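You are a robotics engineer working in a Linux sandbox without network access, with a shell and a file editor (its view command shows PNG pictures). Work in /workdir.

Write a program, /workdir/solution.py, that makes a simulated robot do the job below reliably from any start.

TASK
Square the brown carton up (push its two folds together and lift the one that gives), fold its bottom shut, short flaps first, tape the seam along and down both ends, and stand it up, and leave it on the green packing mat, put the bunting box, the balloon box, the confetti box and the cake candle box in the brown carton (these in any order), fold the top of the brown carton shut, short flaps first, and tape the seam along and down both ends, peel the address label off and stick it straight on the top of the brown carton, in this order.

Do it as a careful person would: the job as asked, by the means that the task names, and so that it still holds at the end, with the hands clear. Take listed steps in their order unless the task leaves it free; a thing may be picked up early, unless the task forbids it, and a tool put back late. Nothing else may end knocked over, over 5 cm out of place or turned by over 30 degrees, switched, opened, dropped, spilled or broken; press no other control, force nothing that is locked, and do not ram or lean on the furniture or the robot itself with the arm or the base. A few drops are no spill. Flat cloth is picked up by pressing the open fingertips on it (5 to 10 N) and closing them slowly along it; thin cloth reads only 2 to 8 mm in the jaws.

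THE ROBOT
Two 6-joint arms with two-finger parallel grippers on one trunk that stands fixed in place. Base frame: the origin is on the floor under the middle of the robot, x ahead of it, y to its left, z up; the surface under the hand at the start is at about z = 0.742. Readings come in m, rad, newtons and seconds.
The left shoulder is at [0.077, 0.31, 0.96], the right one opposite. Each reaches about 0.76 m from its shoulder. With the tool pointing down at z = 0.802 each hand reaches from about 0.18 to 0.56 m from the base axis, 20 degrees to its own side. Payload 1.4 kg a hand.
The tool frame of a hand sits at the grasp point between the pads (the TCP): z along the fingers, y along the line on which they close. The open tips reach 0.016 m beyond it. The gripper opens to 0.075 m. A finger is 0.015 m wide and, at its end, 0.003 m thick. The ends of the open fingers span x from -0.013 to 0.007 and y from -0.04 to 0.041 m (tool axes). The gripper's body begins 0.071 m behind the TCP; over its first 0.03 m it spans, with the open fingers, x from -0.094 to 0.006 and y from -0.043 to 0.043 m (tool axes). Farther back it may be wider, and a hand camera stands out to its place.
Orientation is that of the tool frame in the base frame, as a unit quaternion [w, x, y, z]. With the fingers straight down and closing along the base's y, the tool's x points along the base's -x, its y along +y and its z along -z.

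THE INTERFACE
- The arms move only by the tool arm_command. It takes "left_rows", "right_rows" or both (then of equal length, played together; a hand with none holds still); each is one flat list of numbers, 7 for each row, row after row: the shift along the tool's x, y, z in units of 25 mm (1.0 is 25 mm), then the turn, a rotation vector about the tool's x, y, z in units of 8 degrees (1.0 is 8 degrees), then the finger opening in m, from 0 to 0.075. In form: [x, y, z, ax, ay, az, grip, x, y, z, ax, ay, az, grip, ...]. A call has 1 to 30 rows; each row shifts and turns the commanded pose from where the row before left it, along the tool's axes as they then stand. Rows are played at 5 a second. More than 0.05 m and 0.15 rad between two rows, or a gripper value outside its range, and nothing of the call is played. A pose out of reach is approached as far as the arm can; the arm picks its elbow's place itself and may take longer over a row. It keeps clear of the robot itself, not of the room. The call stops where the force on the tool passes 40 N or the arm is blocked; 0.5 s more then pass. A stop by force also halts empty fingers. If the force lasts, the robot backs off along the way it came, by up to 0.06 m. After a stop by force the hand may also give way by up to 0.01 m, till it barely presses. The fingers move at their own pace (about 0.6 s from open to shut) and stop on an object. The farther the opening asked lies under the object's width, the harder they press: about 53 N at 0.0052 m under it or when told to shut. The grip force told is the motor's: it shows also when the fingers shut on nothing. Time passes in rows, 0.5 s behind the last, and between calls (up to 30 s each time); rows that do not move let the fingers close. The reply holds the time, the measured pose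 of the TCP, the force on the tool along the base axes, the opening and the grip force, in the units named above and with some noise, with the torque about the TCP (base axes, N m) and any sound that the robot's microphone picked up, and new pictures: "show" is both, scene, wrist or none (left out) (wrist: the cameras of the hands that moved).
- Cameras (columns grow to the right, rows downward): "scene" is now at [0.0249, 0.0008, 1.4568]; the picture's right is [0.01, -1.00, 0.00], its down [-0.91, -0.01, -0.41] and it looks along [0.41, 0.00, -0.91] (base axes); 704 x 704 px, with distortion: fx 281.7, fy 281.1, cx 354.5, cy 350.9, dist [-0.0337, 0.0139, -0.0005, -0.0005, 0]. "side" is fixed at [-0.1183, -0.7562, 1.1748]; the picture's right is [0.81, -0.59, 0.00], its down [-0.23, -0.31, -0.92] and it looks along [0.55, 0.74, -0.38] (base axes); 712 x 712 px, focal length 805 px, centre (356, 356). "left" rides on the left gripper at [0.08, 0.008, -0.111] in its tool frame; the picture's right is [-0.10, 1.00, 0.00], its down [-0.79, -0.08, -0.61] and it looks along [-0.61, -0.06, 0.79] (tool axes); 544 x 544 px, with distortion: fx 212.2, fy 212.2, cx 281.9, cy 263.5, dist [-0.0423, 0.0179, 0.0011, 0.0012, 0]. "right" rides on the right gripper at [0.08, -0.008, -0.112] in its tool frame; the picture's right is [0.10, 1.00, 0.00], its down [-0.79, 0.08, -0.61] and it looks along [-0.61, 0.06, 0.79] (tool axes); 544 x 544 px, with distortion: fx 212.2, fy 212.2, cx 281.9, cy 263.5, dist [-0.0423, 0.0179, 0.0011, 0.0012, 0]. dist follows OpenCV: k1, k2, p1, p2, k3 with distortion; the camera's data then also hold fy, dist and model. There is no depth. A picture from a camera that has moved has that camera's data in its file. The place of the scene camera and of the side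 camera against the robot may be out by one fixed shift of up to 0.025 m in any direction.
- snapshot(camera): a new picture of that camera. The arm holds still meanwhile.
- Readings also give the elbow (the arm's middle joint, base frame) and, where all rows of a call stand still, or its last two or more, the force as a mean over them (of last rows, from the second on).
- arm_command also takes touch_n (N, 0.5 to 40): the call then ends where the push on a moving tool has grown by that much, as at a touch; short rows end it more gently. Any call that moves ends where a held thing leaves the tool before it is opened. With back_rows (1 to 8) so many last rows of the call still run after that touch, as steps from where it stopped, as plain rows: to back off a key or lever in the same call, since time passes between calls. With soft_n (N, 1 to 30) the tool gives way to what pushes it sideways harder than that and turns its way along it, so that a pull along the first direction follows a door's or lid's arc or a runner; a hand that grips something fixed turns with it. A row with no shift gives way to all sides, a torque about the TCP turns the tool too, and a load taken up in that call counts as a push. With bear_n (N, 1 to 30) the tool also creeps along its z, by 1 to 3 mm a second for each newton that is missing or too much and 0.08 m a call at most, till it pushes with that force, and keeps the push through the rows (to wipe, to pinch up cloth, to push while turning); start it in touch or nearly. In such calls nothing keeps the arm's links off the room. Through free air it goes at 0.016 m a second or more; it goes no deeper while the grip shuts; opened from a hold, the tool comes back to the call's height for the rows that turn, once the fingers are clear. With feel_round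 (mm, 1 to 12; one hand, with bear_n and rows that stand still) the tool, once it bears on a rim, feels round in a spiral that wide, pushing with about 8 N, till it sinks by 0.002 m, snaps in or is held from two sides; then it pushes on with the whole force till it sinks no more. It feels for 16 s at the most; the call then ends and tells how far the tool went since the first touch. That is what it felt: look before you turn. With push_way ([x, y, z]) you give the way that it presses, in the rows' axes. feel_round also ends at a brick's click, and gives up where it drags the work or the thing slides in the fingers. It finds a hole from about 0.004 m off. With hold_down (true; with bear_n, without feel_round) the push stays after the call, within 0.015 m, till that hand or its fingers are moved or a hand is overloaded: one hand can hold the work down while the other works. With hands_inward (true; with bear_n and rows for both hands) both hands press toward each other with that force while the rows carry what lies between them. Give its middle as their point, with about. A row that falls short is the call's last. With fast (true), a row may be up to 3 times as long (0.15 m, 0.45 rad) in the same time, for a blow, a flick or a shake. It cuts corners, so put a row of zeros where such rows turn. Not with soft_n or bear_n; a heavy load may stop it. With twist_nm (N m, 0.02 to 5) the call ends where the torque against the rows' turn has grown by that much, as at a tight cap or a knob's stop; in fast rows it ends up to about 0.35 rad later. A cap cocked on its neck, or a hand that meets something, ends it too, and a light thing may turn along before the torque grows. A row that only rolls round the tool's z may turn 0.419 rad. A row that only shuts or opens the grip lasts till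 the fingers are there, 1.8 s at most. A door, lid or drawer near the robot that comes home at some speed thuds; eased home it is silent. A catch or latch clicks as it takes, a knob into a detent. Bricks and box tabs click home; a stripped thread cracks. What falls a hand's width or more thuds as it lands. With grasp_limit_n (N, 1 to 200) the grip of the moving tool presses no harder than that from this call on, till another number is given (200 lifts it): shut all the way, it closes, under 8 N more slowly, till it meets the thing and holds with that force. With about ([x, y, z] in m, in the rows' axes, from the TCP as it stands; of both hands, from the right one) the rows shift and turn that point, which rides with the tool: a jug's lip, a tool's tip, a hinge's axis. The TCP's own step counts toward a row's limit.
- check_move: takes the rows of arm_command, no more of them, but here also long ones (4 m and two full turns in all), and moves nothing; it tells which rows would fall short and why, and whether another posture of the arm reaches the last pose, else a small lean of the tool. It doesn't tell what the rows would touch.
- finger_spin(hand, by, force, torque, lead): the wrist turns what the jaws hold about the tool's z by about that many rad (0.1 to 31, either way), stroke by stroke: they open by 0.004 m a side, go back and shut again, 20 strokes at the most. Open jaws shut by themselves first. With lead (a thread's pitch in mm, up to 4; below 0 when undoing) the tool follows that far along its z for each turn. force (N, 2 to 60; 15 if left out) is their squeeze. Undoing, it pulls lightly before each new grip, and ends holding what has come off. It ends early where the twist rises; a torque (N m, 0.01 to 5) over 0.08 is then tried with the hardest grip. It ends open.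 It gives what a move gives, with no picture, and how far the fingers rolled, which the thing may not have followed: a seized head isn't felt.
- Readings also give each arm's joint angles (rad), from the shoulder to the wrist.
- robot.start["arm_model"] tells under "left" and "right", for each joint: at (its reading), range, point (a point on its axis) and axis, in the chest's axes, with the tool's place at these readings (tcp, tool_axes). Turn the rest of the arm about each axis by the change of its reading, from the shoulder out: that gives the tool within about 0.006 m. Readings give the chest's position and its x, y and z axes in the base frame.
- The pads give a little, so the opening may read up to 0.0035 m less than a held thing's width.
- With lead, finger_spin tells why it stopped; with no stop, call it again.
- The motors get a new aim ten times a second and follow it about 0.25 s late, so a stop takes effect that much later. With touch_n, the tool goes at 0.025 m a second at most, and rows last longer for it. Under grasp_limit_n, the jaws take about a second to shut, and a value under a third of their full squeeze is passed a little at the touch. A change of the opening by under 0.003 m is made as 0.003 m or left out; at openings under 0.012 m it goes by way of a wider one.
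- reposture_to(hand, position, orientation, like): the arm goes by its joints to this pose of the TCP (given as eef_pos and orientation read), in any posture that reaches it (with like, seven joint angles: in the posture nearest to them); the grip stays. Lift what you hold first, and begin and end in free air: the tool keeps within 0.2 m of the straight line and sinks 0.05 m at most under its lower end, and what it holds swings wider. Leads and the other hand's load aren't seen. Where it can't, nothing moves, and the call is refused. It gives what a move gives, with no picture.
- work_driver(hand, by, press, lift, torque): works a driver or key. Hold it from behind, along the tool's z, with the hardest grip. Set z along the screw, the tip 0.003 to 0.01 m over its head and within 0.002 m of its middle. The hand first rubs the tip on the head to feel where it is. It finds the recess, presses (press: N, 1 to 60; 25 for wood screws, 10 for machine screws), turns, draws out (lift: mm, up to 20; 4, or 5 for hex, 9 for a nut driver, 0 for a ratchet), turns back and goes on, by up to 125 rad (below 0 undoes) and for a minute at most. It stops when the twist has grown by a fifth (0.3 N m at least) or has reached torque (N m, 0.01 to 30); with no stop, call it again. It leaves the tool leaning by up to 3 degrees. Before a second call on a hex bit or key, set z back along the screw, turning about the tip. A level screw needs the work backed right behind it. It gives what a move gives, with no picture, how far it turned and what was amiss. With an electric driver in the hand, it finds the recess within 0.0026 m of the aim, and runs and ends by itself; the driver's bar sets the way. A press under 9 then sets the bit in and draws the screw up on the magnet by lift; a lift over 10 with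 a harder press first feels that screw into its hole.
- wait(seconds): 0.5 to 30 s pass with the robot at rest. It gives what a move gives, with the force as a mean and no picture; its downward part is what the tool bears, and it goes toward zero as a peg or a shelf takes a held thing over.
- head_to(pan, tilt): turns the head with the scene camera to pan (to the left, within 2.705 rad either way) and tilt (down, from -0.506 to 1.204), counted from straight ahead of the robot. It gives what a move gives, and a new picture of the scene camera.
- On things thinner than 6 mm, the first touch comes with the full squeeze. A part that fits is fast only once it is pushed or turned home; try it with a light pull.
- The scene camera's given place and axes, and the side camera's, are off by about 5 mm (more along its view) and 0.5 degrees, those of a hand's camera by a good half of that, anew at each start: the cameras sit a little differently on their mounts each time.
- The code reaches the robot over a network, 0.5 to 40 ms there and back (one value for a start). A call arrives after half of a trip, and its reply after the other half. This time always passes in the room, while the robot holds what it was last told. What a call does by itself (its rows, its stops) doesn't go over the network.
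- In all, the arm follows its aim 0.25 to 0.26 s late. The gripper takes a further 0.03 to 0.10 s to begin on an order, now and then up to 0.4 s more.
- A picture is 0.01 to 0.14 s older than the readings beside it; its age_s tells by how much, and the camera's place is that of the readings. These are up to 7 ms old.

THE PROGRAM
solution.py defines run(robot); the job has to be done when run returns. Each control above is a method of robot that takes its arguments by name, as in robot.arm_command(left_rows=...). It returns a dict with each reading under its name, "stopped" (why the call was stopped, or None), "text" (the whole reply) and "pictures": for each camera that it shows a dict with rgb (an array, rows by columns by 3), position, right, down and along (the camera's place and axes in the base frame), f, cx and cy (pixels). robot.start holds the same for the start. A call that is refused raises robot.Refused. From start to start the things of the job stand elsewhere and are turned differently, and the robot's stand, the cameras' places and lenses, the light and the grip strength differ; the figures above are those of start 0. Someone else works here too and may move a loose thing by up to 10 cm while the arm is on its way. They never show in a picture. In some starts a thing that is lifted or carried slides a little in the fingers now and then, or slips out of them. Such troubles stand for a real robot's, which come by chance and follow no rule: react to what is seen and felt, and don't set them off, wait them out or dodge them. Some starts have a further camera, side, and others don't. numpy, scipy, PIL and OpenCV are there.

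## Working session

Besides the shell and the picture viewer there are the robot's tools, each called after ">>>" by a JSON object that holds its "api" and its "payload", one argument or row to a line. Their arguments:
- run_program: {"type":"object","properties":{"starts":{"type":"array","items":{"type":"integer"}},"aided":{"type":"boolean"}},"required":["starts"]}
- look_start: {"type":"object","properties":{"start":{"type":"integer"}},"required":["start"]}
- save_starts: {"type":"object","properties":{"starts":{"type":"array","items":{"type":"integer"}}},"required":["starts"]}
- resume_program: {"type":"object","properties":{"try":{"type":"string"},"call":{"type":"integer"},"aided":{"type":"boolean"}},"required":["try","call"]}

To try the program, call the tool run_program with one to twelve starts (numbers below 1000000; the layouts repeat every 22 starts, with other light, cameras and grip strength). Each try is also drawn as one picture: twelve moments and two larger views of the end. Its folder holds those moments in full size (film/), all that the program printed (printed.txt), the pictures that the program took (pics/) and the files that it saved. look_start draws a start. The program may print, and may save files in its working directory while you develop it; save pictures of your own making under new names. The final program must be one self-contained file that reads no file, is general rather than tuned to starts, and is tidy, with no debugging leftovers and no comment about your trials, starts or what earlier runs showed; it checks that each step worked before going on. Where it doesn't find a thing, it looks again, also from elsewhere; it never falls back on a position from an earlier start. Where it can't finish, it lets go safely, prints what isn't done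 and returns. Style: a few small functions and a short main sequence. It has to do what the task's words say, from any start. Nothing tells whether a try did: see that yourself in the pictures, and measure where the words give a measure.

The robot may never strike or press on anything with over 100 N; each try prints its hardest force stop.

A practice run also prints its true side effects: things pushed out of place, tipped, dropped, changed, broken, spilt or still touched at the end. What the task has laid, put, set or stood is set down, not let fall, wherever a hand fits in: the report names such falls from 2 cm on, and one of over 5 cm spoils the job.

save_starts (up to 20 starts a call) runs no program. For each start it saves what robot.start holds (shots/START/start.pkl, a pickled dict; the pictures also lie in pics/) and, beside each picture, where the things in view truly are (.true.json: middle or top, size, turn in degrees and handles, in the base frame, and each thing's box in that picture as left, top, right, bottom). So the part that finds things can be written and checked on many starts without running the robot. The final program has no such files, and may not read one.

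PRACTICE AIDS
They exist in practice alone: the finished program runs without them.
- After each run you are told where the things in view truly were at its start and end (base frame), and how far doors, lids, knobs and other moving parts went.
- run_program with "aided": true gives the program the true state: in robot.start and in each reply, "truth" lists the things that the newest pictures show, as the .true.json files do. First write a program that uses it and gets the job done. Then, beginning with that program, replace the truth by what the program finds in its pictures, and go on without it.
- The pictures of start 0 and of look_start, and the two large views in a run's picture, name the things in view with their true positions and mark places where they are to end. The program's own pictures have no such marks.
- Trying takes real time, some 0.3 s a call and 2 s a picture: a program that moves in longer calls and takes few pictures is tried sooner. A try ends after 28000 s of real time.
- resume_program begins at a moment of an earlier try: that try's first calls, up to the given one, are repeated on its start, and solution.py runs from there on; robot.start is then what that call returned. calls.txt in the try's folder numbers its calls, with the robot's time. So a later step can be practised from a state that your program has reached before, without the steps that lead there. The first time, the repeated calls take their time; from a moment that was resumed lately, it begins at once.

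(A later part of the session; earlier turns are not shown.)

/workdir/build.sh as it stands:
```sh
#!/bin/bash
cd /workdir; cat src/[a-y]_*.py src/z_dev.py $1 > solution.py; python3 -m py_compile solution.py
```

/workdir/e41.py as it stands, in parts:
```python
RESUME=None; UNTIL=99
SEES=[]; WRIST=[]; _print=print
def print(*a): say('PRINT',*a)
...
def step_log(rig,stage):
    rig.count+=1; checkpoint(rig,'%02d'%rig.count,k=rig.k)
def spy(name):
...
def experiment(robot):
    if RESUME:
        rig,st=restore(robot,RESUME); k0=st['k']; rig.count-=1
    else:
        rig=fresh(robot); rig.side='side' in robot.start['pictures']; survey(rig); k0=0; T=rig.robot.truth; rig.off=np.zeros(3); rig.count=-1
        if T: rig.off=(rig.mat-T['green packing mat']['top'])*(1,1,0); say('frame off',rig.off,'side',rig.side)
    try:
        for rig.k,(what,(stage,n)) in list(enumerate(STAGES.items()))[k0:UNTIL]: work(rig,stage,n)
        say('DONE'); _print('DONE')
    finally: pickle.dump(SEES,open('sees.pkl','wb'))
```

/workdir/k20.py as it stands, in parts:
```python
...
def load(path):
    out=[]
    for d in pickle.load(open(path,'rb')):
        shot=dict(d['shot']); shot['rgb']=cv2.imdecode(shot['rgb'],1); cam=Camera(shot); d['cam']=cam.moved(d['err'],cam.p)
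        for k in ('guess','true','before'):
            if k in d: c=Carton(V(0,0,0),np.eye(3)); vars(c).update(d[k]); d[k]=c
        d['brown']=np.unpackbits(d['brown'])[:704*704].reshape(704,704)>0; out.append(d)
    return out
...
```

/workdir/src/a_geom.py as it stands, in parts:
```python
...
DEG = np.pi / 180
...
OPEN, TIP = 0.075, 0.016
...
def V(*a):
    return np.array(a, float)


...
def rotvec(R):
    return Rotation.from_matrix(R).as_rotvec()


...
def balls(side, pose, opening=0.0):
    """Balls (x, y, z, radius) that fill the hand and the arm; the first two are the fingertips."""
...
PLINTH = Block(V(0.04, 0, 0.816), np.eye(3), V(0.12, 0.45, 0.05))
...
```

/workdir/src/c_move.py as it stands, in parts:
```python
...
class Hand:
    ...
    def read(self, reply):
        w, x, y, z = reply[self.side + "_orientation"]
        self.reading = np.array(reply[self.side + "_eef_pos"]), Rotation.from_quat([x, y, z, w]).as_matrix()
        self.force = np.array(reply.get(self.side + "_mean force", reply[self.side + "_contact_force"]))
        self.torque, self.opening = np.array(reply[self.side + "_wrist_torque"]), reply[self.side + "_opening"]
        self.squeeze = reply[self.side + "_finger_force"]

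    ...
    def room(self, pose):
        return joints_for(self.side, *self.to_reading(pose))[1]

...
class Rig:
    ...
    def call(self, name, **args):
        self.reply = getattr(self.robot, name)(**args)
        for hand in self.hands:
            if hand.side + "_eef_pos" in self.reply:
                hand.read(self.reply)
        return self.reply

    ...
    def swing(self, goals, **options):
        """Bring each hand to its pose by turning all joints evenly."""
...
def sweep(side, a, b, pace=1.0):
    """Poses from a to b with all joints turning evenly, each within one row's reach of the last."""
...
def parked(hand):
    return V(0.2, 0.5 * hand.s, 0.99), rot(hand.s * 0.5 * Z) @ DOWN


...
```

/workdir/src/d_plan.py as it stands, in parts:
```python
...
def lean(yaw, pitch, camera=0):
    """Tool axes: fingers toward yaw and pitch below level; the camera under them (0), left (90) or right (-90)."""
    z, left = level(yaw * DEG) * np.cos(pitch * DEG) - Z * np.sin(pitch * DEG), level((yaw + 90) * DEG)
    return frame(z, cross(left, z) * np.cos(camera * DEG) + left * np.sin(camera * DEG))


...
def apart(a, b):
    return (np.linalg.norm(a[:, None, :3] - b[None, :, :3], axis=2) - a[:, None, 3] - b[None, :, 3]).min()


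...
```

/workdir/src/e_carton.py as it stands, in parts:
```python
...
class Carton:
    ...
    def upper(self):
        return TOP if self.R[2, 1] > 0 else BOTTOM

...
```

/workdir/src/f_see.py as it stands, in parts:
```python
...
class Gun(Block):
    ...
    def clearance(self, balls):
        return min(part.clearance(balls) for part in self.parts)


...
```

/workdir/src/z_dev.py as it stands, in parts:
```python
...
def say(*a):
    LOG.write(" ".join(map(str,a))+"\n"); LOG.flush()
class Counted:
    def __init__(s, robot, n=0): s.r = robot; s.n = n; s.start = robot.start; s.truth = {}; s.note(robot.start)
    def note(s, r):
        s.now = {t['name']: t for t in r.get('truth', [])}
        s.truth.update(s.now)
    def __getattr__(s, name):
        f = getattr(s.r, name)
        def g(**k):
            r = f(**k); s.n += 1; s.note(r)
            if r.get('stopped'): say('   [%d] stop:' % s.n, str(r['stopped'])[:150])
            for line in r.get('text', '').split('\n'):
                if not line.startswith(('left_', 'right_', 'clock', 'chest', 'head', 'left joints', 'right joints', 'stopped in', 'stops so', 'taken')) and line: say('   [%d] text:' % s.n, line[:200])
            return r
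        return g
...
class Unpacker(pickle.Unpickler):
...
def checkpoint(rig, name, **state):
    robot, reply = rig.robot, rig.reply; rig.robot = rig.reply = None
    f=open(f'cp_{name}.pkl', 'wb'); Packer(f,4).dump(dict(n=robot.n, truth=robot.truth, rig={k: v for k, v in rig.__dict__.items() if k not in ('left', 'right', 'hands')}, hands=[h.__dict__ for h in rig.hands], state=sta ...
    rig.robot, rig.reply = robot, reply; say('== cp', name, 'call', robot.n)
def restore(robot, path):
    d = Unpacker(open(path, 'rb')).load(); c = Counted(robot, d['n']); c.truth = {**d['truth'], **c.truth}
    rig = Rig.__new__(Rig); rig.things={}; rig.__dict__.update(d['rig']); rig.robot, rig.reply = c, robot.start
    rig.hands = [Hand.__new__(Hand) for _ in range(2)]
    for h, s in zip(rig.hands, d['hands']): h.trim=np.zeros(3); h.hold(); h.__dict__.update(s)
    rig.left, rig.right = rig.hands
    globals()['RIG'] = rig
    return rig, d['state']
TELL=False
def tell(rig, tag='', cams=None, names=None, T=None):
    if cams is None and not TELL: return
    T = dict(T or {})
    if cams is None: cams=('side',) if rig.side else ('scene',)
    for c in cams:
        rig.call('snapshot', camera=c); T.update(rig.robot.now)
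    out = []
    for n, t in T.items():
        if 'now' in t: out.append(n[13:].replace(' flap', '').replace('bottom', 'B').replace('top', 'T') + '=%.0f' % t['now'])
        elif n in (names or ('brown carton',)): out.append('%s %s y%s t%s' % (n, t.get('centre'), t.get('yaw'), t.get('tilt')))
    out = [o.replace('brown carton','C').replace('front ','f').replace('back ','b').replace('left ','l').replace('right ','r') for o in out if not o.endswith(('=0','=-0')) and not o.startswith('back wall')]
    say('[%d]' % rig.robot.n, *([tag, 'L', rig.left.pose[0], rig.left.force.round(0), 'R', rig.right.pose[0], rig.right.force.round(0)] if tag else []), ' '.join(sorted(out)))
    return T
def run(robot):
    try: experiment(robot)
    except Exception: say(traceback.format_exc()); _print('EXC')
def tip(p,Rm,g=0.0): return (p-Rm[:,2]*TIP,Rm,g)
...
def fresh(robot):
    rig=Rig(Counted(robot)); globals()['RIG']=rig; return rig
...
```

View /workdir/v/a.png

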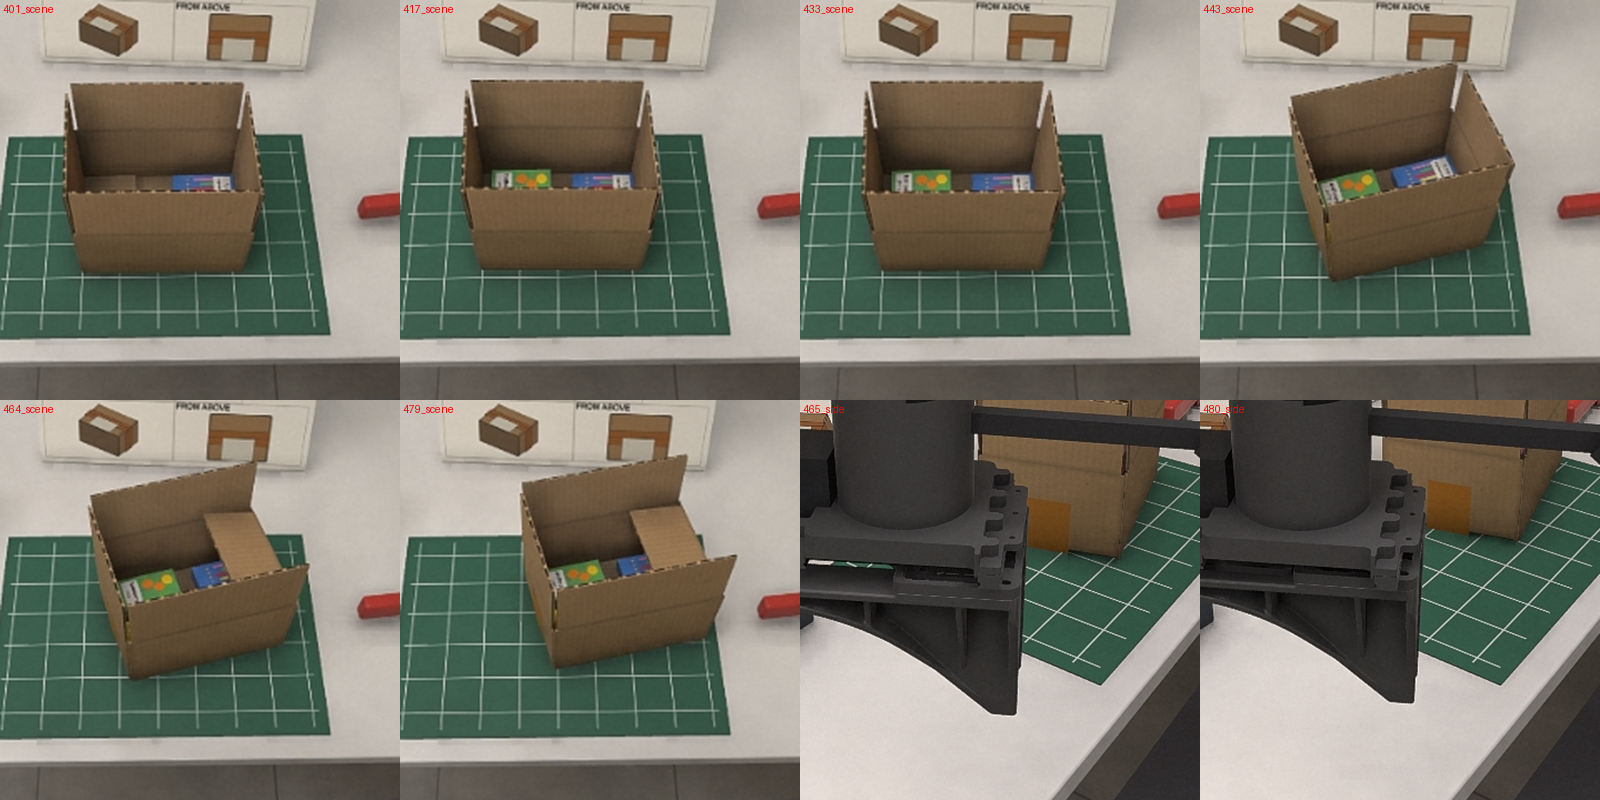

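```bash
cd /workdir && cat ed.py build.sh dry.py last.sh && python3 - <<'E'
import re
s=open('src/z_dev.py').read()
s=s.replace("""            if r.get('stopped'): say(""","""            trace(s.n,name,k,r)
            if r.get('stopped'): say(""")
s=s.replace("class Counted:","""TRACE=open('trace.txt','w')
def trace(n,name,k,r):
    fs=[f.name for f in traceback.extract_stack()[:-2] if f.name not in ('g','call','play','move','work','experiment','run','<lambda>','<module>') and 'solution' in f.filename][-3:]
    out='%d %.0fs %s %s'%(n,r.get('clock',0),'/'.join(fs),name if name!='arm_command' else 'rows%d'%(len(k.get('left_rows') or k.get('right_rows'))//7))
    if name=='snapshot': out+=' '+k['camera']
    for h in ('left','right'):
        if h+'_rows' in k and 'RIG' in globals():
            hand=getattr(RIG,h); hand.read(r); p,R=hand.pose
            out+=' | %s tip %s f %s o %.4f'%(h[0].upper(),((p+R[:,2]*TIP)*1000).round().astype(int),hand.force.round().astype(int),hand.opening)
    TRACE.write(out+'\\n'); TRACE.flush()
class Counted:""")
s=s.replace("""    if cams is None: cams=('side',) if rig.side else ('scene',)""","""    if cams is None: cams=('side','scene') if rig.side else ('scene',)""")
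s=s.replace("TELL=False","TELL=True")
open('src/z_dev.py','w').write(s)
s=open('e41.py').read()
s=s.replace("RESUME=None; UNTIL=99","RESUME=[]; UNTIL=99; STEPS=999")
s=s.replace("""    if RESUME:
        rig,st=restore(robot,RESUME); k0=st['k']; rig.count-=1""","""    if RESUME and robot.start['clock']>0:
        def clock(path):
            d,f=os.path.split(path); n=Unpacker(open(path,'rb')).load()['n']; return [float(l.split()[1]) for l in open(d+'/calls.txt') if l.split()[0]==str(n)][0]
        path=min(RESUME,key=lambda p:abs(clock(p)-robot.start['clock'])); say('resume',path)
        rig,st=restore(robot,path); k0=st['k']; rig.count-=1""")
s=s.replace("""    rig.count+=1; checkpoint(rig,'%02d'%rig.count,k=rig.k)""","""    global STEPS
    rig.count+=1; checkpoint(rig,'%02d'%rig.count,k=rig.k); STEPS-=1
    if STEPS<0: raise KeyboardInterrupt""")
open('e41.py','w').write(s)
s=open('src/z_dev.py').read()
s=s.replace("    except Exception: say(traceback","    except KeyboardInterrupt: say('enough')\n    except Exception: say(traceback")
open('src/z_dev.py','w').write(s)
E
grep -n "pics\|snapshot" runs/072_start10/calls.txt | sed -n 18,30p; ls runs/072_start10/pics | grep png | sed -n 20,36p | tr '\n' ' '
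```

```text
def sub(f,a,b,n=1):
    f='/workdir/src/'+f if '/' not in f else f
    s=open(f).read(); assert a in s,(f,a); open(f,'w').write(s.replace(a,b) if n==0 else s.replace(a,b,n))
def between(f,a,b,new):
    "replace from the start of a up to the start of b"
    f='/workdir/src/'+f if '/' not in f else f
    s=open(f).read(); i=s.index(a); j=s.index(b,i) if b else len(s); open(f,'w').write(s[:i]+new+s[j:])
#!/bin/bash
cd /workdir; cat src/[a-y]_*.py src/z_dev.py $1 > solution.py; python3 -m py_compile solution.py
#!/usr/bin/env python3
"""Runs solution.py against a kinematic stand-in with still pictures, to catch typos."""
import os,sys,pickle,glob,numpy as np
from scipy.spatial.transform import Rotation
os.makedirs('/tmp/dry',exist_ok=True); os.chdir('/tmp/dry'); N=sys.argv[1] if len(sys.argv)>1 else '7'
G={}; exec(compile(open('/workdir/solution.py').read(),'solution.py','exec'),G)
class Mock:
    class Refused(Exception): pass
    def __init__(s):
        s.start=pickle.load(open('/workdir/shots/%s/start.pkl'%N,'rb')); s.P={}; s.g={}
        d=pickle.load(open(glob.glob(f'/workdir/runs/0[26][59]_start{N}/survey.pkl')[0],'rb')); s.pics={**s.start['pictures'],'scene':d['shots'][0]}; s.T=list(d['truth'].values()) if '-a' in sys.argv else []
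        if s.T: s.start['truth']=s.T
        for h in ('left','right'):
            w,x,y,z=s.start[h+'_orientation']; s.P[h]=np.array(s.start[h+'_eef_pos']),Rotation.from_quat([x,y,z,w]).as_matrix(); s.g[h]=0.075
    def reply(s):
        r=dict(s.start); r['stopped']=None; r['text']=''; r['truth']=s.T; r['pictures']=s.pics
        for h,(p,R) in s.P.items():
            x,y,z,w=Rotation.from_matrix(R).as_quat()
            r[h+'_eef_pos']=list(p); r[h+'_orientation']=[w,x,y,z]; r[h+'_opening']=s.g[h]
        return r
    def arm_command(s,**k):
        for h,(p,R) in s.P.items():
            for r in np.reshape(k.get(h+'_rows',[]),(-1,7)):
                assert np.linalg.norm(r[:3])*0.025<0.0501 and np.linalg.norm(r[3:6])*8*np.pi/180<0.1501 and 0<=r[6]<=0.075,r
                p=p+R@r[:3]*0.025; R=R@G['rot'](r[3:6]*8*np.pi/180); s.g[h]=r[6]
            s.P[h]=(p,R)
        return s.reply()
    def __getattr__(s,n): return lambda **k: s.reply()
if 'STAGES' in G and isinstance(G['STAGES'],dict):
    for k,(f,n) in G['STAGES'].items(): G['STAGES'][k]=(f,2)
G['run'](Mock())
if os.path.exists('log.txt') and 'LOG' in G: print('\n'.join(l[:200] for l in open('log.txt').read().split('\n') if not l.startswith('    ') or 'Error' in l or 'guess' in l)[-1800:])
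#!/bin/bash
# last.sh: print the newest run's log and make a montage of its side pictures
cd /workdir; d=$(ls -d runs/*/ | tail -1); echo $d; cat $d/log.txt | cut -c1-330
rm -f v/m1.png; cam=${1:-side}; cols=${2:-4}; size=${3:-400}; crop=${4:+@$4}
./mont.py v/m1.png $cols $size $(ls $d/pics/*_$cam.png | grep -v /000_ | tail -${5:-16} | sed "s/$/$crop/")
59:59 88.5 s snapshot
63:63 93.8 s snapshot
74:74 109.5 s snapshot
75:75 112.3 s snapshot
78:78 123.0 s snapshot
90:90 144.5 s snapshot
91:91 147.0 s snapshot
94:94 157.1 s snapshot
105:105 177.8 s snapshot
106:106 180.1 s snapshot
115:115 199.7 s snapshot
116:116 202.6 s snapshot
125:125 222.7 s snapshot
052_side.png 056_right.png 070_scene.png 071_side.png 076_left.png 090_scene.png 091_side.png 095_scene.png 109_scene.png 110_side.png 114_scene.png 127_scene.png 128_side.png 139_scene.png 140_side.png 150_scene.png 151_side.png 
```

```bash
cd /workdir && cat > e42.py <<'E'
def rows_to(a,b,g):
    return [*(a[1].T@(b[0]-a[0])/0.025),*(rotvec(a[1].T@b[1])/(8*DEG)),g]
def experiment(robot):
    rig=fresh(robot); L,R=rig.hands
    for h in rig.hands: h.error[:]=0
    rig.swing({h:parked(h) for h in rig.hands}); r0=R.reading; say('park reading-aim',(r0[0]-R.aim[0])*1000, rotvec(r0[1]@R.aim[1].T)/DEG)
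    rng=np.random.default_rng(0); out=[]
    # semantic of a shortfall
    A=(V(0.36,-0.06,1.05),lean(60,40),0.0); B=(V(0.36,0.12,1.05),lean(-60,40),0.0)
    rig.swing({R:A}); rig.swing({L:B}); l0=L.reading; say('L',l0[0],L.aim[0])
    step=[*(L.aim[1].T@V(0,-0.02,0)/0.025),0,0,0,0.0]
    r=rig.call('arm_command',left_rows=step*12); say(r['stopped'],r['text'][:1500]); say('L',L.reading[0],r['clock'])
    back=[-v for v in step]
    r=rig.call('arm_command',left_rows=back*12); say('L back',L.reading[0],(L.reading[0]-l0[0])*1000,r['clock'])
    q=Rotation.from_matrix(B[1]).as_quat(); r=rig.call('reposture_to',hand='left',position=[*map(float,B[0])],orientation=[float(q[3]),*map(float,q[:3])]); say(r['text'][:600]); say('L reposture',(L.reading[0]-l0[0])*1000,r['clock'])
    L.aim=B[:2]
    for n in range(14):
        rig.swing({L:parked(L)}) if n==0 else None
        while True:
            A=(V(rng.uniform(0.35,0.5),rng.uniform(-0.1,0.1),rng.uniform(1.02,1.12)),lean(rng.uniform(0,100),rng.uniform(0,80),rng.choice([0,0,90,-90])),0.0)
            if R.room(A[:2])>0.1: break
        rig.swing({R:A}); ob=balls('right',R.aim,0.0)
        k=0
        while k<14:
            B=(A[0]+V(rng.uniform(-0.15,0.05),rng.uniform(-0.08,0.15),rng.uniform(-0.1,0.15)),lean(rng.uniform(-100,10),rng.uniform(10,80),rng.choice([0,0,90,-90])))
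            if L.room(B)<0.1: continue
            b=balls('left',B,0.0); d=apart(b,ob)
            if not -0.015<d<0.04: continue
            way=sweep('left',L.aim,B,1.0)
            if len(way)>30 or min(apart(balls('left',p,0.0),ob) for p in way[:-1])<d: continue
            rows=sum([rows_to(a,c,0.0) for a,c in zip([L.aim]+way,way)],[])
            t=robot.check_move(left_rows=[float(v) for v in rows])['text']; k+=1
            D=np.linalg.norm(b[:,None,:3]-ob[None,:,:3],axis=2)-b[:,None,3]-ob[None,:,3]; i,j=np.unravel_index(D.argmin(),D.shape)
            out.append(dict(A=R.aim,B=B,d=d,i=i,j=j,t=t,n=len(way)))
    pickle.dump(out,open('probe.pkl','wb'))
E
./build.sh e42.py && sed -i 's/^    def __getattr__(s,n): return/    def check_move(s,**k): return dict(text="")\n&/' dry.py && time ./dry.py 7 | tail
```

```text
park reading-aim [0. 0. 0.] [-0.  0. -0.]
L [0.36 0.12 1.05] [0.36 0.12 1.05]
None 
L [ 0.36 -0.12  1.05] 0.0
L back [0.36 0.12 1.05] [0. 0. 0.] 0.0

L reposture [0. 0. 0.] 0.0

real	0m4.672s
user	0m4.464s
sys	0m0.136s
```

>>> {"api": "run_program", "payload": {
  "starts": [3]
}}

```text
start 3: the program ran to its end; ended at 63 s after 217 calls; force stops 0; side effects: none; picture: runs/073_start3/film.png
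truly, at the start (base frame, m): brown carton middle [0.448, 0.086, 0.744], turned -63.0 degrees; green packing mat top [0.435, 0.1, 0.742], turned -90.0 degrees; bunting box middle [0.426, 0.36, 0.756], turned -153.0 degrees; brown carton inside top [0.408, 0.066, 0.82], turned -63.0 degrees; balloon box middle [0.351, -0.224, 0.758], turned 168.0 degrees; confetti box middle [0.337, -0.373, 0.757], turned -120.0 degrees; cake candle box middle [0.457, 0.517, 0.751], turned -14.0 degrees; address label middle [0.562, 0.404, 0.816], turned -77.0 degrees; brown carton left bottom flap middle [0.358, 0.075, 0.75], turned to 0.0 degrees (shut 90.0, open 0.0); brown carton left wall middle [0.434, 0.113, 0.75], turned to 2.0 degrees (shut 90.0, open 0.0); brown carton front bottom flap middle [0.368, 0.046, 0.744], turned to 0.0 degrees (shut 90.0, open 0.0); brown carton left top flap middle [0.51, 0.151, 0.75], turned to 0.0 degrees (shut 90.0, open 0.0); brown carton front top flap middle [0.527, 0.125, 0.744], turned to 0.0 degrees (shut 90.0, open 0.0); label feeder middle [0.588, 0.41, 0.777], turned -77.0 degrees; brown carton right bottom flap middle [0.452, -0.113, 0.746], turned to -0.0 degrees (shut 90.0, open 0.0); brown carton back bottom flap middle [0.435, -0.088, 0.753], turned to 0.0 degrees (shut 90.0, open 0.0)
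truly, at the end (base frame, m): brown carton middle [0.448, 0.086, 0.744], turned -63.0 degrees; green packing mat top [0.435, 0.1, 0.742], turned -90.0 degrees; bunting box middle [0.426, 0.36, 0.756], turned -153.0 degrees; brown carton inside top [0.408, 0.066, 0.82], turned -63.0 degrees; balloon box middle [0.351, -0.224, 0.758], turned 168.0 degrees; confetti box middle [0.337, -0.373, 0.757], turned -120.0 degrees; cake candle box middle [0.457, 0.517, 0.751], turned -14.0 degrees; address label middle [0.562, 0.404, 0.816], turned -77.0 degrees; brown carton back bottom flap middle [0.435, -0.088, 0.753], turned to 0.0 degrees (shut 90.0, open 0.0); brown carton front bottom flap middle [0.368, 0.046, 0.744], turned to 0.0 degrees (shut 90.0, open 0.0); brown carton left bottom flap middle [0.358, 0.075, 0.75], turned to 0.0 degrees (shut 90.0, open 0.0); brown carton back wall middle [0.515, -0.048, 0.753], turned to 178.0 degrees (shut 90.0, open 0.0); brown carton left wall middle [0.434, 0.113, 0.75], turned to 2.0 degrees (shut 90.0, open 0.0); brown carton back top flap middle [0.594, -0.009, 0.753], turned to 0.0 degrees (shut 90.0, open 0.0); brown carton right top flap middle [0.604, -0.037, 0.746], turned to -0.0 degrees (shut 90.0, open 0.0); brown carton front top flap middle [0.527, 0.125, 0.744], turned to 0.0 degrees (shut 90.0, open 0.0)
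truly, parts that move: brown carton left bottom flap turns from 90 (shut) to 0 (open) degrees: 0 at the start, 0 to 0 on the way, 0 at the end; brown carton left wall turns from 90 (shut) to 0 (open) degrees: 2 at the start, 2 to 2 on the way, 2 at the end; brown carton front bottom flap turns from 90 (shut) to 0 (open) degrees: 0 at the start, 0 to 0 on the way, 0 at the end; brown carton left top flap turns from 90 (shut) to 0 (open) degrees: 0 at the start, 0 to 0 on the way, 0 at the end; brown carton front top flap turns from 90 (shut) to 0 (open) degrees: 0 at the start, 0 to 0 on the way, 0 at the end; brown carton right bottom flap turns from 90 (shut) to 0 (open) degrees: -0 at the start, -0 to -0 on the way, -0 at the end; brown carton back bottom flap turns from 90 (shut) to 0 (open) degrees: 0 at the start, 0 to 0 on the way, 0 at the end; brown carton back wall turns from 90 (shut) to 0 (open) degrees: 178 at the start, 178 to 178 on the way, 178 at the end
```

```bash
cd /workdir && cut -c1-330 runs/073_start3/log.txt | grep -v '^left_\|^right_\|^chest\|^head\|joints' ; python3 - <<'E'
import pickle,re,numpy as np
o=pickle.load(open('runs/073_start3/probe.pkl','rb')); print(len(o))
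print(set(re.sub(r'[\d.]+','#',x['t'])[:170] for x in o))
o.sort(key=lambda x:x['d'])
print(' '.join('%s%d(%d,%d)'%('X' if 'other arm' in x['t'] else '.',x['d']*1000,x['i'],x['j']) for x in o))
E
```

```text
park reading-aim [-1.3 -0.9 -1.7] [-0.276  0.307  0.158]
L [0.359 0.123 1.05 ] [0.36 0.12 1.05]
   [4] text: left hand out of reach, approached as far as the arm can: row 11 (row 11: the arm would meet the other arm; short by 0.004 m and 0.0 rad)
None clock: 11.6
left hand out of reach, approached as far as the arm can: row 11 (row 11: the arm would meet the other arm; short by 0.004 m and 0.0 rad)
L [ 0.357 -0.039  1.023] 11.6
L back [0.361 0.143 1.05 ] [ 2.6 19.7  0. ] 14.5
clock: 15.2
L reposture [-0.5 -3.  -0.9] 15.2
196
{'left hand would fall short: row #, #, # (row #: the arm would meet the other arm; short by # m and # rad; another posture of the arm reaches the last pose)', 'every row is in reach', 'left hand would fall short: row # (row #: the arm would meet the other arm; short by # m and # rad; no clear posture reaches the last pose from here; it does with the too'}
.-14(32,16) .-14(18,5) .-14(18,9) .-14(24,24) .-14(32,23) X-14(33,24) .-13(11,24) .-13(25,26) .-13(0,23) .-13(15,16) .-13(24,27) .-12(3,27) .-12(1,27) X-12(33,33) .-12(26,8) .-12(24,23) .-12(26,27) .-11(8,6) X-11(24,23) .-11(2,32) .-11(16,4) .-11(1,27) .-11(16,27) .-11(26,16) .-11(24,6) .-11(16,3) X-11(18,13) .-11(26,10) .-11(10,8) X-10(33,33) .-10(7,10) .-9(7,11) .-9(16,0) .-9(1,15) .-9(12,3) .-8(18,5) X-8(28,24) .-8(18,32) X-8(33,26) .-7(7,15) .-7(7,4) .-6(7,32) .-6(32,24) .-6(26,20) .-6(18,26) .-6(9,17) .-6(26,16) .-6(9,2) .-6(12,3) .-6(0,26) .-5(7,23) .-5(6,6) .-5(32,31) .-5(24,32) .-5(2,20) X-4(16,33) .-4(2,20) .-4(18,5) .-4(0,20) .-3(2,26) .-3(7,32) .-3(4,24) .-3(2,20) .-3(17,20) .-3(25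,20) X-2(33,25) .-2(1,27) .-1(26,32) X-1(33,34) .-1(0,25) .-1(26,26) .0(24,17) .0(6,2) .0(1,1) .0(16,24) .0(0,17) .0(24,33) .0(24,26) .0(29,17) .0(24,26) .0(24,10) .0(0,23) .1(5,32) .1(24,6) X1(18,33) .1(11,1) .2(11,0) .2(24,11) .2(18,17) .3(21,32) .4(1,25) .4(16,4) .5(25,24) .5(11,17) .6(3,0) .6(0,23) .6(7,1) .7(33,24) .7(26,20) .7(24,20) .7(3,30) .7(33,23) .7(24,24) .8(21,26) .8(0,20) .8(32,28) .9(24,16) .9(7,1) .9(24,33) .9(11,32) .10(32,33) .10(1,16) .10(18,11) .10(3,7) .10(18,1) .12(17,6) .12(32,29) .12(1,26) .12(11,32) .12(17,23) .13(4,32) .13(2,0) .13(3,17) .13(16,0) .14(10,24) .14(24,16) .14(32,32) .15(7,0) .15(0,34) .15(33,34) .15(32,33) .16(33,26) .16(26,0) .16(32,10) .18(1,20) .19(24,11) .19(32,2) .19(26,10) .19(6,16) .20(33,26) .20(16,32) .21(1,26) .22(1,30) .22(1,20) .22(16,26) .22(1,23) .23(26,16) .23(32,17) .24(6,1) .25(24,17) .25(32,23) .25(17,2) .26(16,26) .26(0,17) .26(32,33) .26(24,17) .26(18,32) .27(0,32) .27(32,24) .27(32,32) .27(11,0) .28(17,2) .28(1,0) .28(11,0) .28(24,26) .28(5,0) .28(24,17) .29(18,26) .29(21,16) .30(2,0) .30(32,26) .31(32,16) .31(1,32) .32(17,25) .32(26,32) .32(16,0) .33(33,16) .33(24,26) .33(1,26) .33(24,24) .33(18,0) .33(17,17) .34(33,26) .34(0,16) .35(10,24) .35(3,0) .36(33,32) .36(2,0) .37(16,0) .37(21,26) .37(1,0) .37(18,32) .38(26,32) .38(16,0) .39(17,2) .39(26,26)
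```

```bash
cd /workdir && cat > e42.py <<'E'
def rows_to(a,b,g):
    return [*(a[1].T@(b[0]-a[0])/0.025),*(rotvec(a[1].T@b[1])/(8*DEG)),g]
def experiment(robot):
    rig=fresh(robot); L,R=rig.hands
    for h in rig.hands: h.error[:]=0
    rng=np.random.default_rng(0); out=[]
    rig.swing({L:parked(L),R:(V(0.45,-0.1,1.0),lean(20,30),0.0)})
    while len(out)<300:
        B=(V(rng.uniform(0.25,0.5),rng.uniform(-0.3,0.2),rng.uniform(0.76,0.9)),lean(rng.uniform(-40,70),rng.uniform(5,70),rng.choice([0,90,-90,90,-90])))
        if R.room(B)<0.05: continue
        b=balls('right',B,0.0); d=PLINTH.clearance(b)
        if not -0.02<d<0.025: continue
        way=sweep('right',R.aim,B,1.0)
        if len(way)>30 or min(PLINTH.clearance(balls('right',p,0.0)) for p in way[:-1])<d: continue
        rows=sum([rows_to(a,c,0.0) for a,c in zip([R.aim]+way,way)],[])
        t=robot.check_move(right_rows=[float(v) for v in rows])['text']
        out.append(dict(B=B,d=d,i=np.argmin([PLINTH.clearance(x[None]) for x in b]),t=t,n=len(way)))
    pickle.dump(out,open('probe.pkl','wb'))
E
./build.sh e42.py && time ./dry.py 7 | tail
```

```text
real	0m6.301s
user	0m6.237s
sys	0m0.099s
```

>>> {"api": "run_program", "payload": {
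  "starts": [3]
}}

```text
start 3: the program ran to its end; ended at 10 s after 301 calls; force stops 0; side effects: none; picture: runs/074_start3/film.png
truly, at the start (base frame, m): brown carton middle [0.448, 0.086, 0.744], turned -63.0 degrees; green packing mat top [0.435, 0.1, 0.742], turned -90.0 degrees; bunting box middle [0.426, 0.36, 0.756], turned -153.0 degrees; brown carton inside top [0.408, 0.066, 0.82], turned -63.0 degrees; balloon box middle [0.351, -0.224, 0.758], turned 168.0 degrees; confetti box middle [0.337, -0.373, 0.757], turned -120.0 degrees; cake candle box middle [0.457, 0.517, 0.751], turned -14.0 degrees; address label middle [0.562, 0.404, 0.816], turned -77.0 degrees; brown carton left bottom flap middle [0.358, 0.075, 0.75], turned to 0.0 degrees (shut 90.0, open 0.0); brown carton left wall middle [0.434, 0.113, 0.75], turned to 2.0 degrees (shut 90.0, open 0.0); brown carton front bottom flap middle [0.368, 0.046, 0.744], turned to 0.0 degrees (shut 90.0, open 0.0); brown carton left top flap middle [0.51, 0.151, 0.75], turned to 0.0 degrees (shut 90.0, open 0.0); brown carton front top flap middle [0.527, 0.125, 0.744], turned to 0.0 degrees (shut 90.0, open 0.0); label feeder middle [0.588, 0.41, 0.777], turned -77.0 degrees; brown carton right bottom flap middle [0.452, -0.113, 0.746], turned to -0.0 degrees (shut 90.0, open 0.0); brown carton back bottom flap middle [0.435, -0.088, 0.753], turned to 0.0 degrees (shut 90.0, open 0.0)
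truly, at the end (base frame, m): brown carton middle [0.448, 0.086, 0.744], turned -63.0 degrees; green packing mat top [0.435, 0.1, 0.742], turned -90.0 degrees; bunting box middle [0.426, 0.36, 0.756], turned -153.0 degrees; brown carton inside top [0.408, 0.066, 0.82], turned -63.0 degrees; balloon box middle [0.351, -0.224, 0.758], turned 168.0 degrees; confetti box middle [0.337, -0.373, 0.757], turned -120.0 degrees; cake candle box middle [0.457, 0.517, 0.751], turned -14.0 degrees; address label middle [0.562, 0.404, 0.816], turned -77.0 degrees; brown carton back bottom flap middle [0.435, -0.088, 0.753], turned to 0.0 degrees (shut 90.0, open 0.0); brown carton back wall middle [0.515, -0.048, 0.753], turned to 178.0 degrees (shut 90.0, open 0.0); brown carton front bottom flap middle [0.368, 0.046, 0.744], turned to 0.0 degrees (shut 90.0, open 0.0); brown carton back top flap middle [0.594, -0.009, 0.753], turned to 0.0 degrees (shut 90.0, open 0.0); brown carton right top flap middle [0.604, -0.037, 0.746], turned to -0.0 degrees (shut 90.0, open 0.0); brown carton left bottom flap middle [0.358, 0.075, 0.75], turned to 0.0 degrees (shut 90.0, open 0.0); brown carton left wall middle [0.434, 0.113, 0.75], turned to 2.0 degrees (shut 90.0, open 0.0); red tape gun middle [0.612, -0.279, 0.769], turned 16.0 degrees
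truly, parts that move: brown carton left bottom flap turns from 90 (shut) to 0 (open) degrees: 0 at the start, 0 to 0 on the way, 0 at the end; brown carton left wall turns from 90 (shut) to 0 (open) degrees: 2 at the start, 2 to 2 on the way, 2 at the end; brown carton front bottom flap turns from 90 (shut) to 0 (open) degrees: 0 at the start, 0 to 0 on the way, 0 at the end; brown carton left top flap turns from 90 (shut) to 0 (open) degrees: 0 at the start, 0 to 0 on the way, 0 at the end; brown carton front top flap turns from 90 (shut) to 0 (open) degrees: 0 at the start, 0 to 0 on the way, 0 at the end; brown carton right bottom flap turns from 90 (shut) to 0 (open) degrees: -0 at the start, -0 to -0 on the way, -0 at the end; brown carton back bottom flap turns from 90 (shut) to 0 (open) degrees: 0 at the start, 0 to 0 on the way, 0 at the end; brown carton back wall turns from 90 (shut) to 0 (open) degrees: 178 at the start, 178 to 178 on the way, 178 at the end
```

```bash
cd /workdir && python3 - <<'E'
import pickle,re,numpy as np
o=pickle.load(open('runs/074_start3/probe.pkl','rb')); print(len(o))
print(set(re.sub(r'[\d.]+','#',x['t'])[:110] for x in o))
o.sort(key=lambda x:x['d'])
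for i in sorted(set(x['i'] for x in o)):
    print(i,' '.join('%s%d'%('X' if 'short' in x['t'] else '.',x['d']*1000) for x in o if x['i']==i))
E
```

```text
300
{'every row is in reach', "right hand would fall short: row # (row #: the arm would meet the robot's body; short by # m and # rad; no cle", "right hand would fall short: row #, # (row #: the arm would meet the robot's body; short by # m and # rad; no ", 'right hand would fall short: row # (row #: the arm would meet the other arm; short by # m and # rad; no clear ', "right hand would fall short: row #, #, # (row #: the arm would meet the robot's body; short by # m and # rad; "}
20 .14 .18 .19 .23 .23
26 X-19 X-18 X-15 X-15 X-14 X-13 X-13 X-11 X-11 X-9 .-8 X-7 X-6 .-5 X-4 .-4 X-3 X-2 .-1 .1 .5 .6 .7 .8 .9 .9 .9 .10 .10 .11 .14 .15 .15 .15 .16 .16 .17 .17 .17 .18 .18 .21 .22 .24 .24
27 X-18 X-11 X-9 .8 .10
28 X-15 X-13 X-12 X-11 X-11 X-11 X-8 .-5 .-4 .-4 .0 X6 .13 .15 .16
29 X-19 X-19 X-18 X-15 X-14 X-13 X-13 X-12 X-10 X-6 X-6 .-1 .0 .3 .5 .5 .7 .8 .8 .9 .9 .10 .15 .16 .16 .22 .22 .24 .24 .24
32 X-19 X-18 X-17 X-17 X-17 X-16 X-16 X-14 X-14 X-14 X-13 X-12 .-11 X-11 X-11 X-11 .-11 X-11 X-10 X-10 .-10 X-9 X-9 X-9 X-8 X-7 .-6 .-5 .-5 X-5 .-5 .-4 .-4 .-4 .-4 .-4 .-3 X-3 .-3 X-3 X-2 .-1 .-1 .-1 .-1 X-1 .0 .0 .0 .0 .0 .0 .0 .0 X0 X0 .1 X1 .2 .2 .3 .3 .3 .3 .3 .4 .4 .5 .5 .6 .6 .7 .7 .7 .7 .8 .8 .8 .9 .9 .9 .9 .10 .10 .11 .11 .11 .11 .11 .12 .12 .12 .12 .12 .14 .14 .14 .15 .15 .15 .15 .16 .16 .16 .17 .17 .17 .18 .18 .18 .19 .19 .19 .20 .20 .20 .21 .21 .21 .22 .22 .22 .22 .22 .22 .23 .23 .24 .24 .24 .24 .24
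33 .-11 .-8 .0 .3 .9
34 X-18 X-16 X-8 X-6 X-6 .5 .15 .16 .16 .22
35 X-19 X-18 X-18 X-16 X-15 X-13 X-12 X-7 X-7 X-7 X-6 X-6 X-6 X-3 X-2 X-2 X0 X0 X0 X1 X1 X3 X3 .4 X4 X6 .8 .8 .9 .9 .12 .13 .15 .15 .16 .16 .16 .17 .18 .18 .18 .19 .19 .19 .22 .23 .23 .23 .24 .24 .24 .24 .24
```

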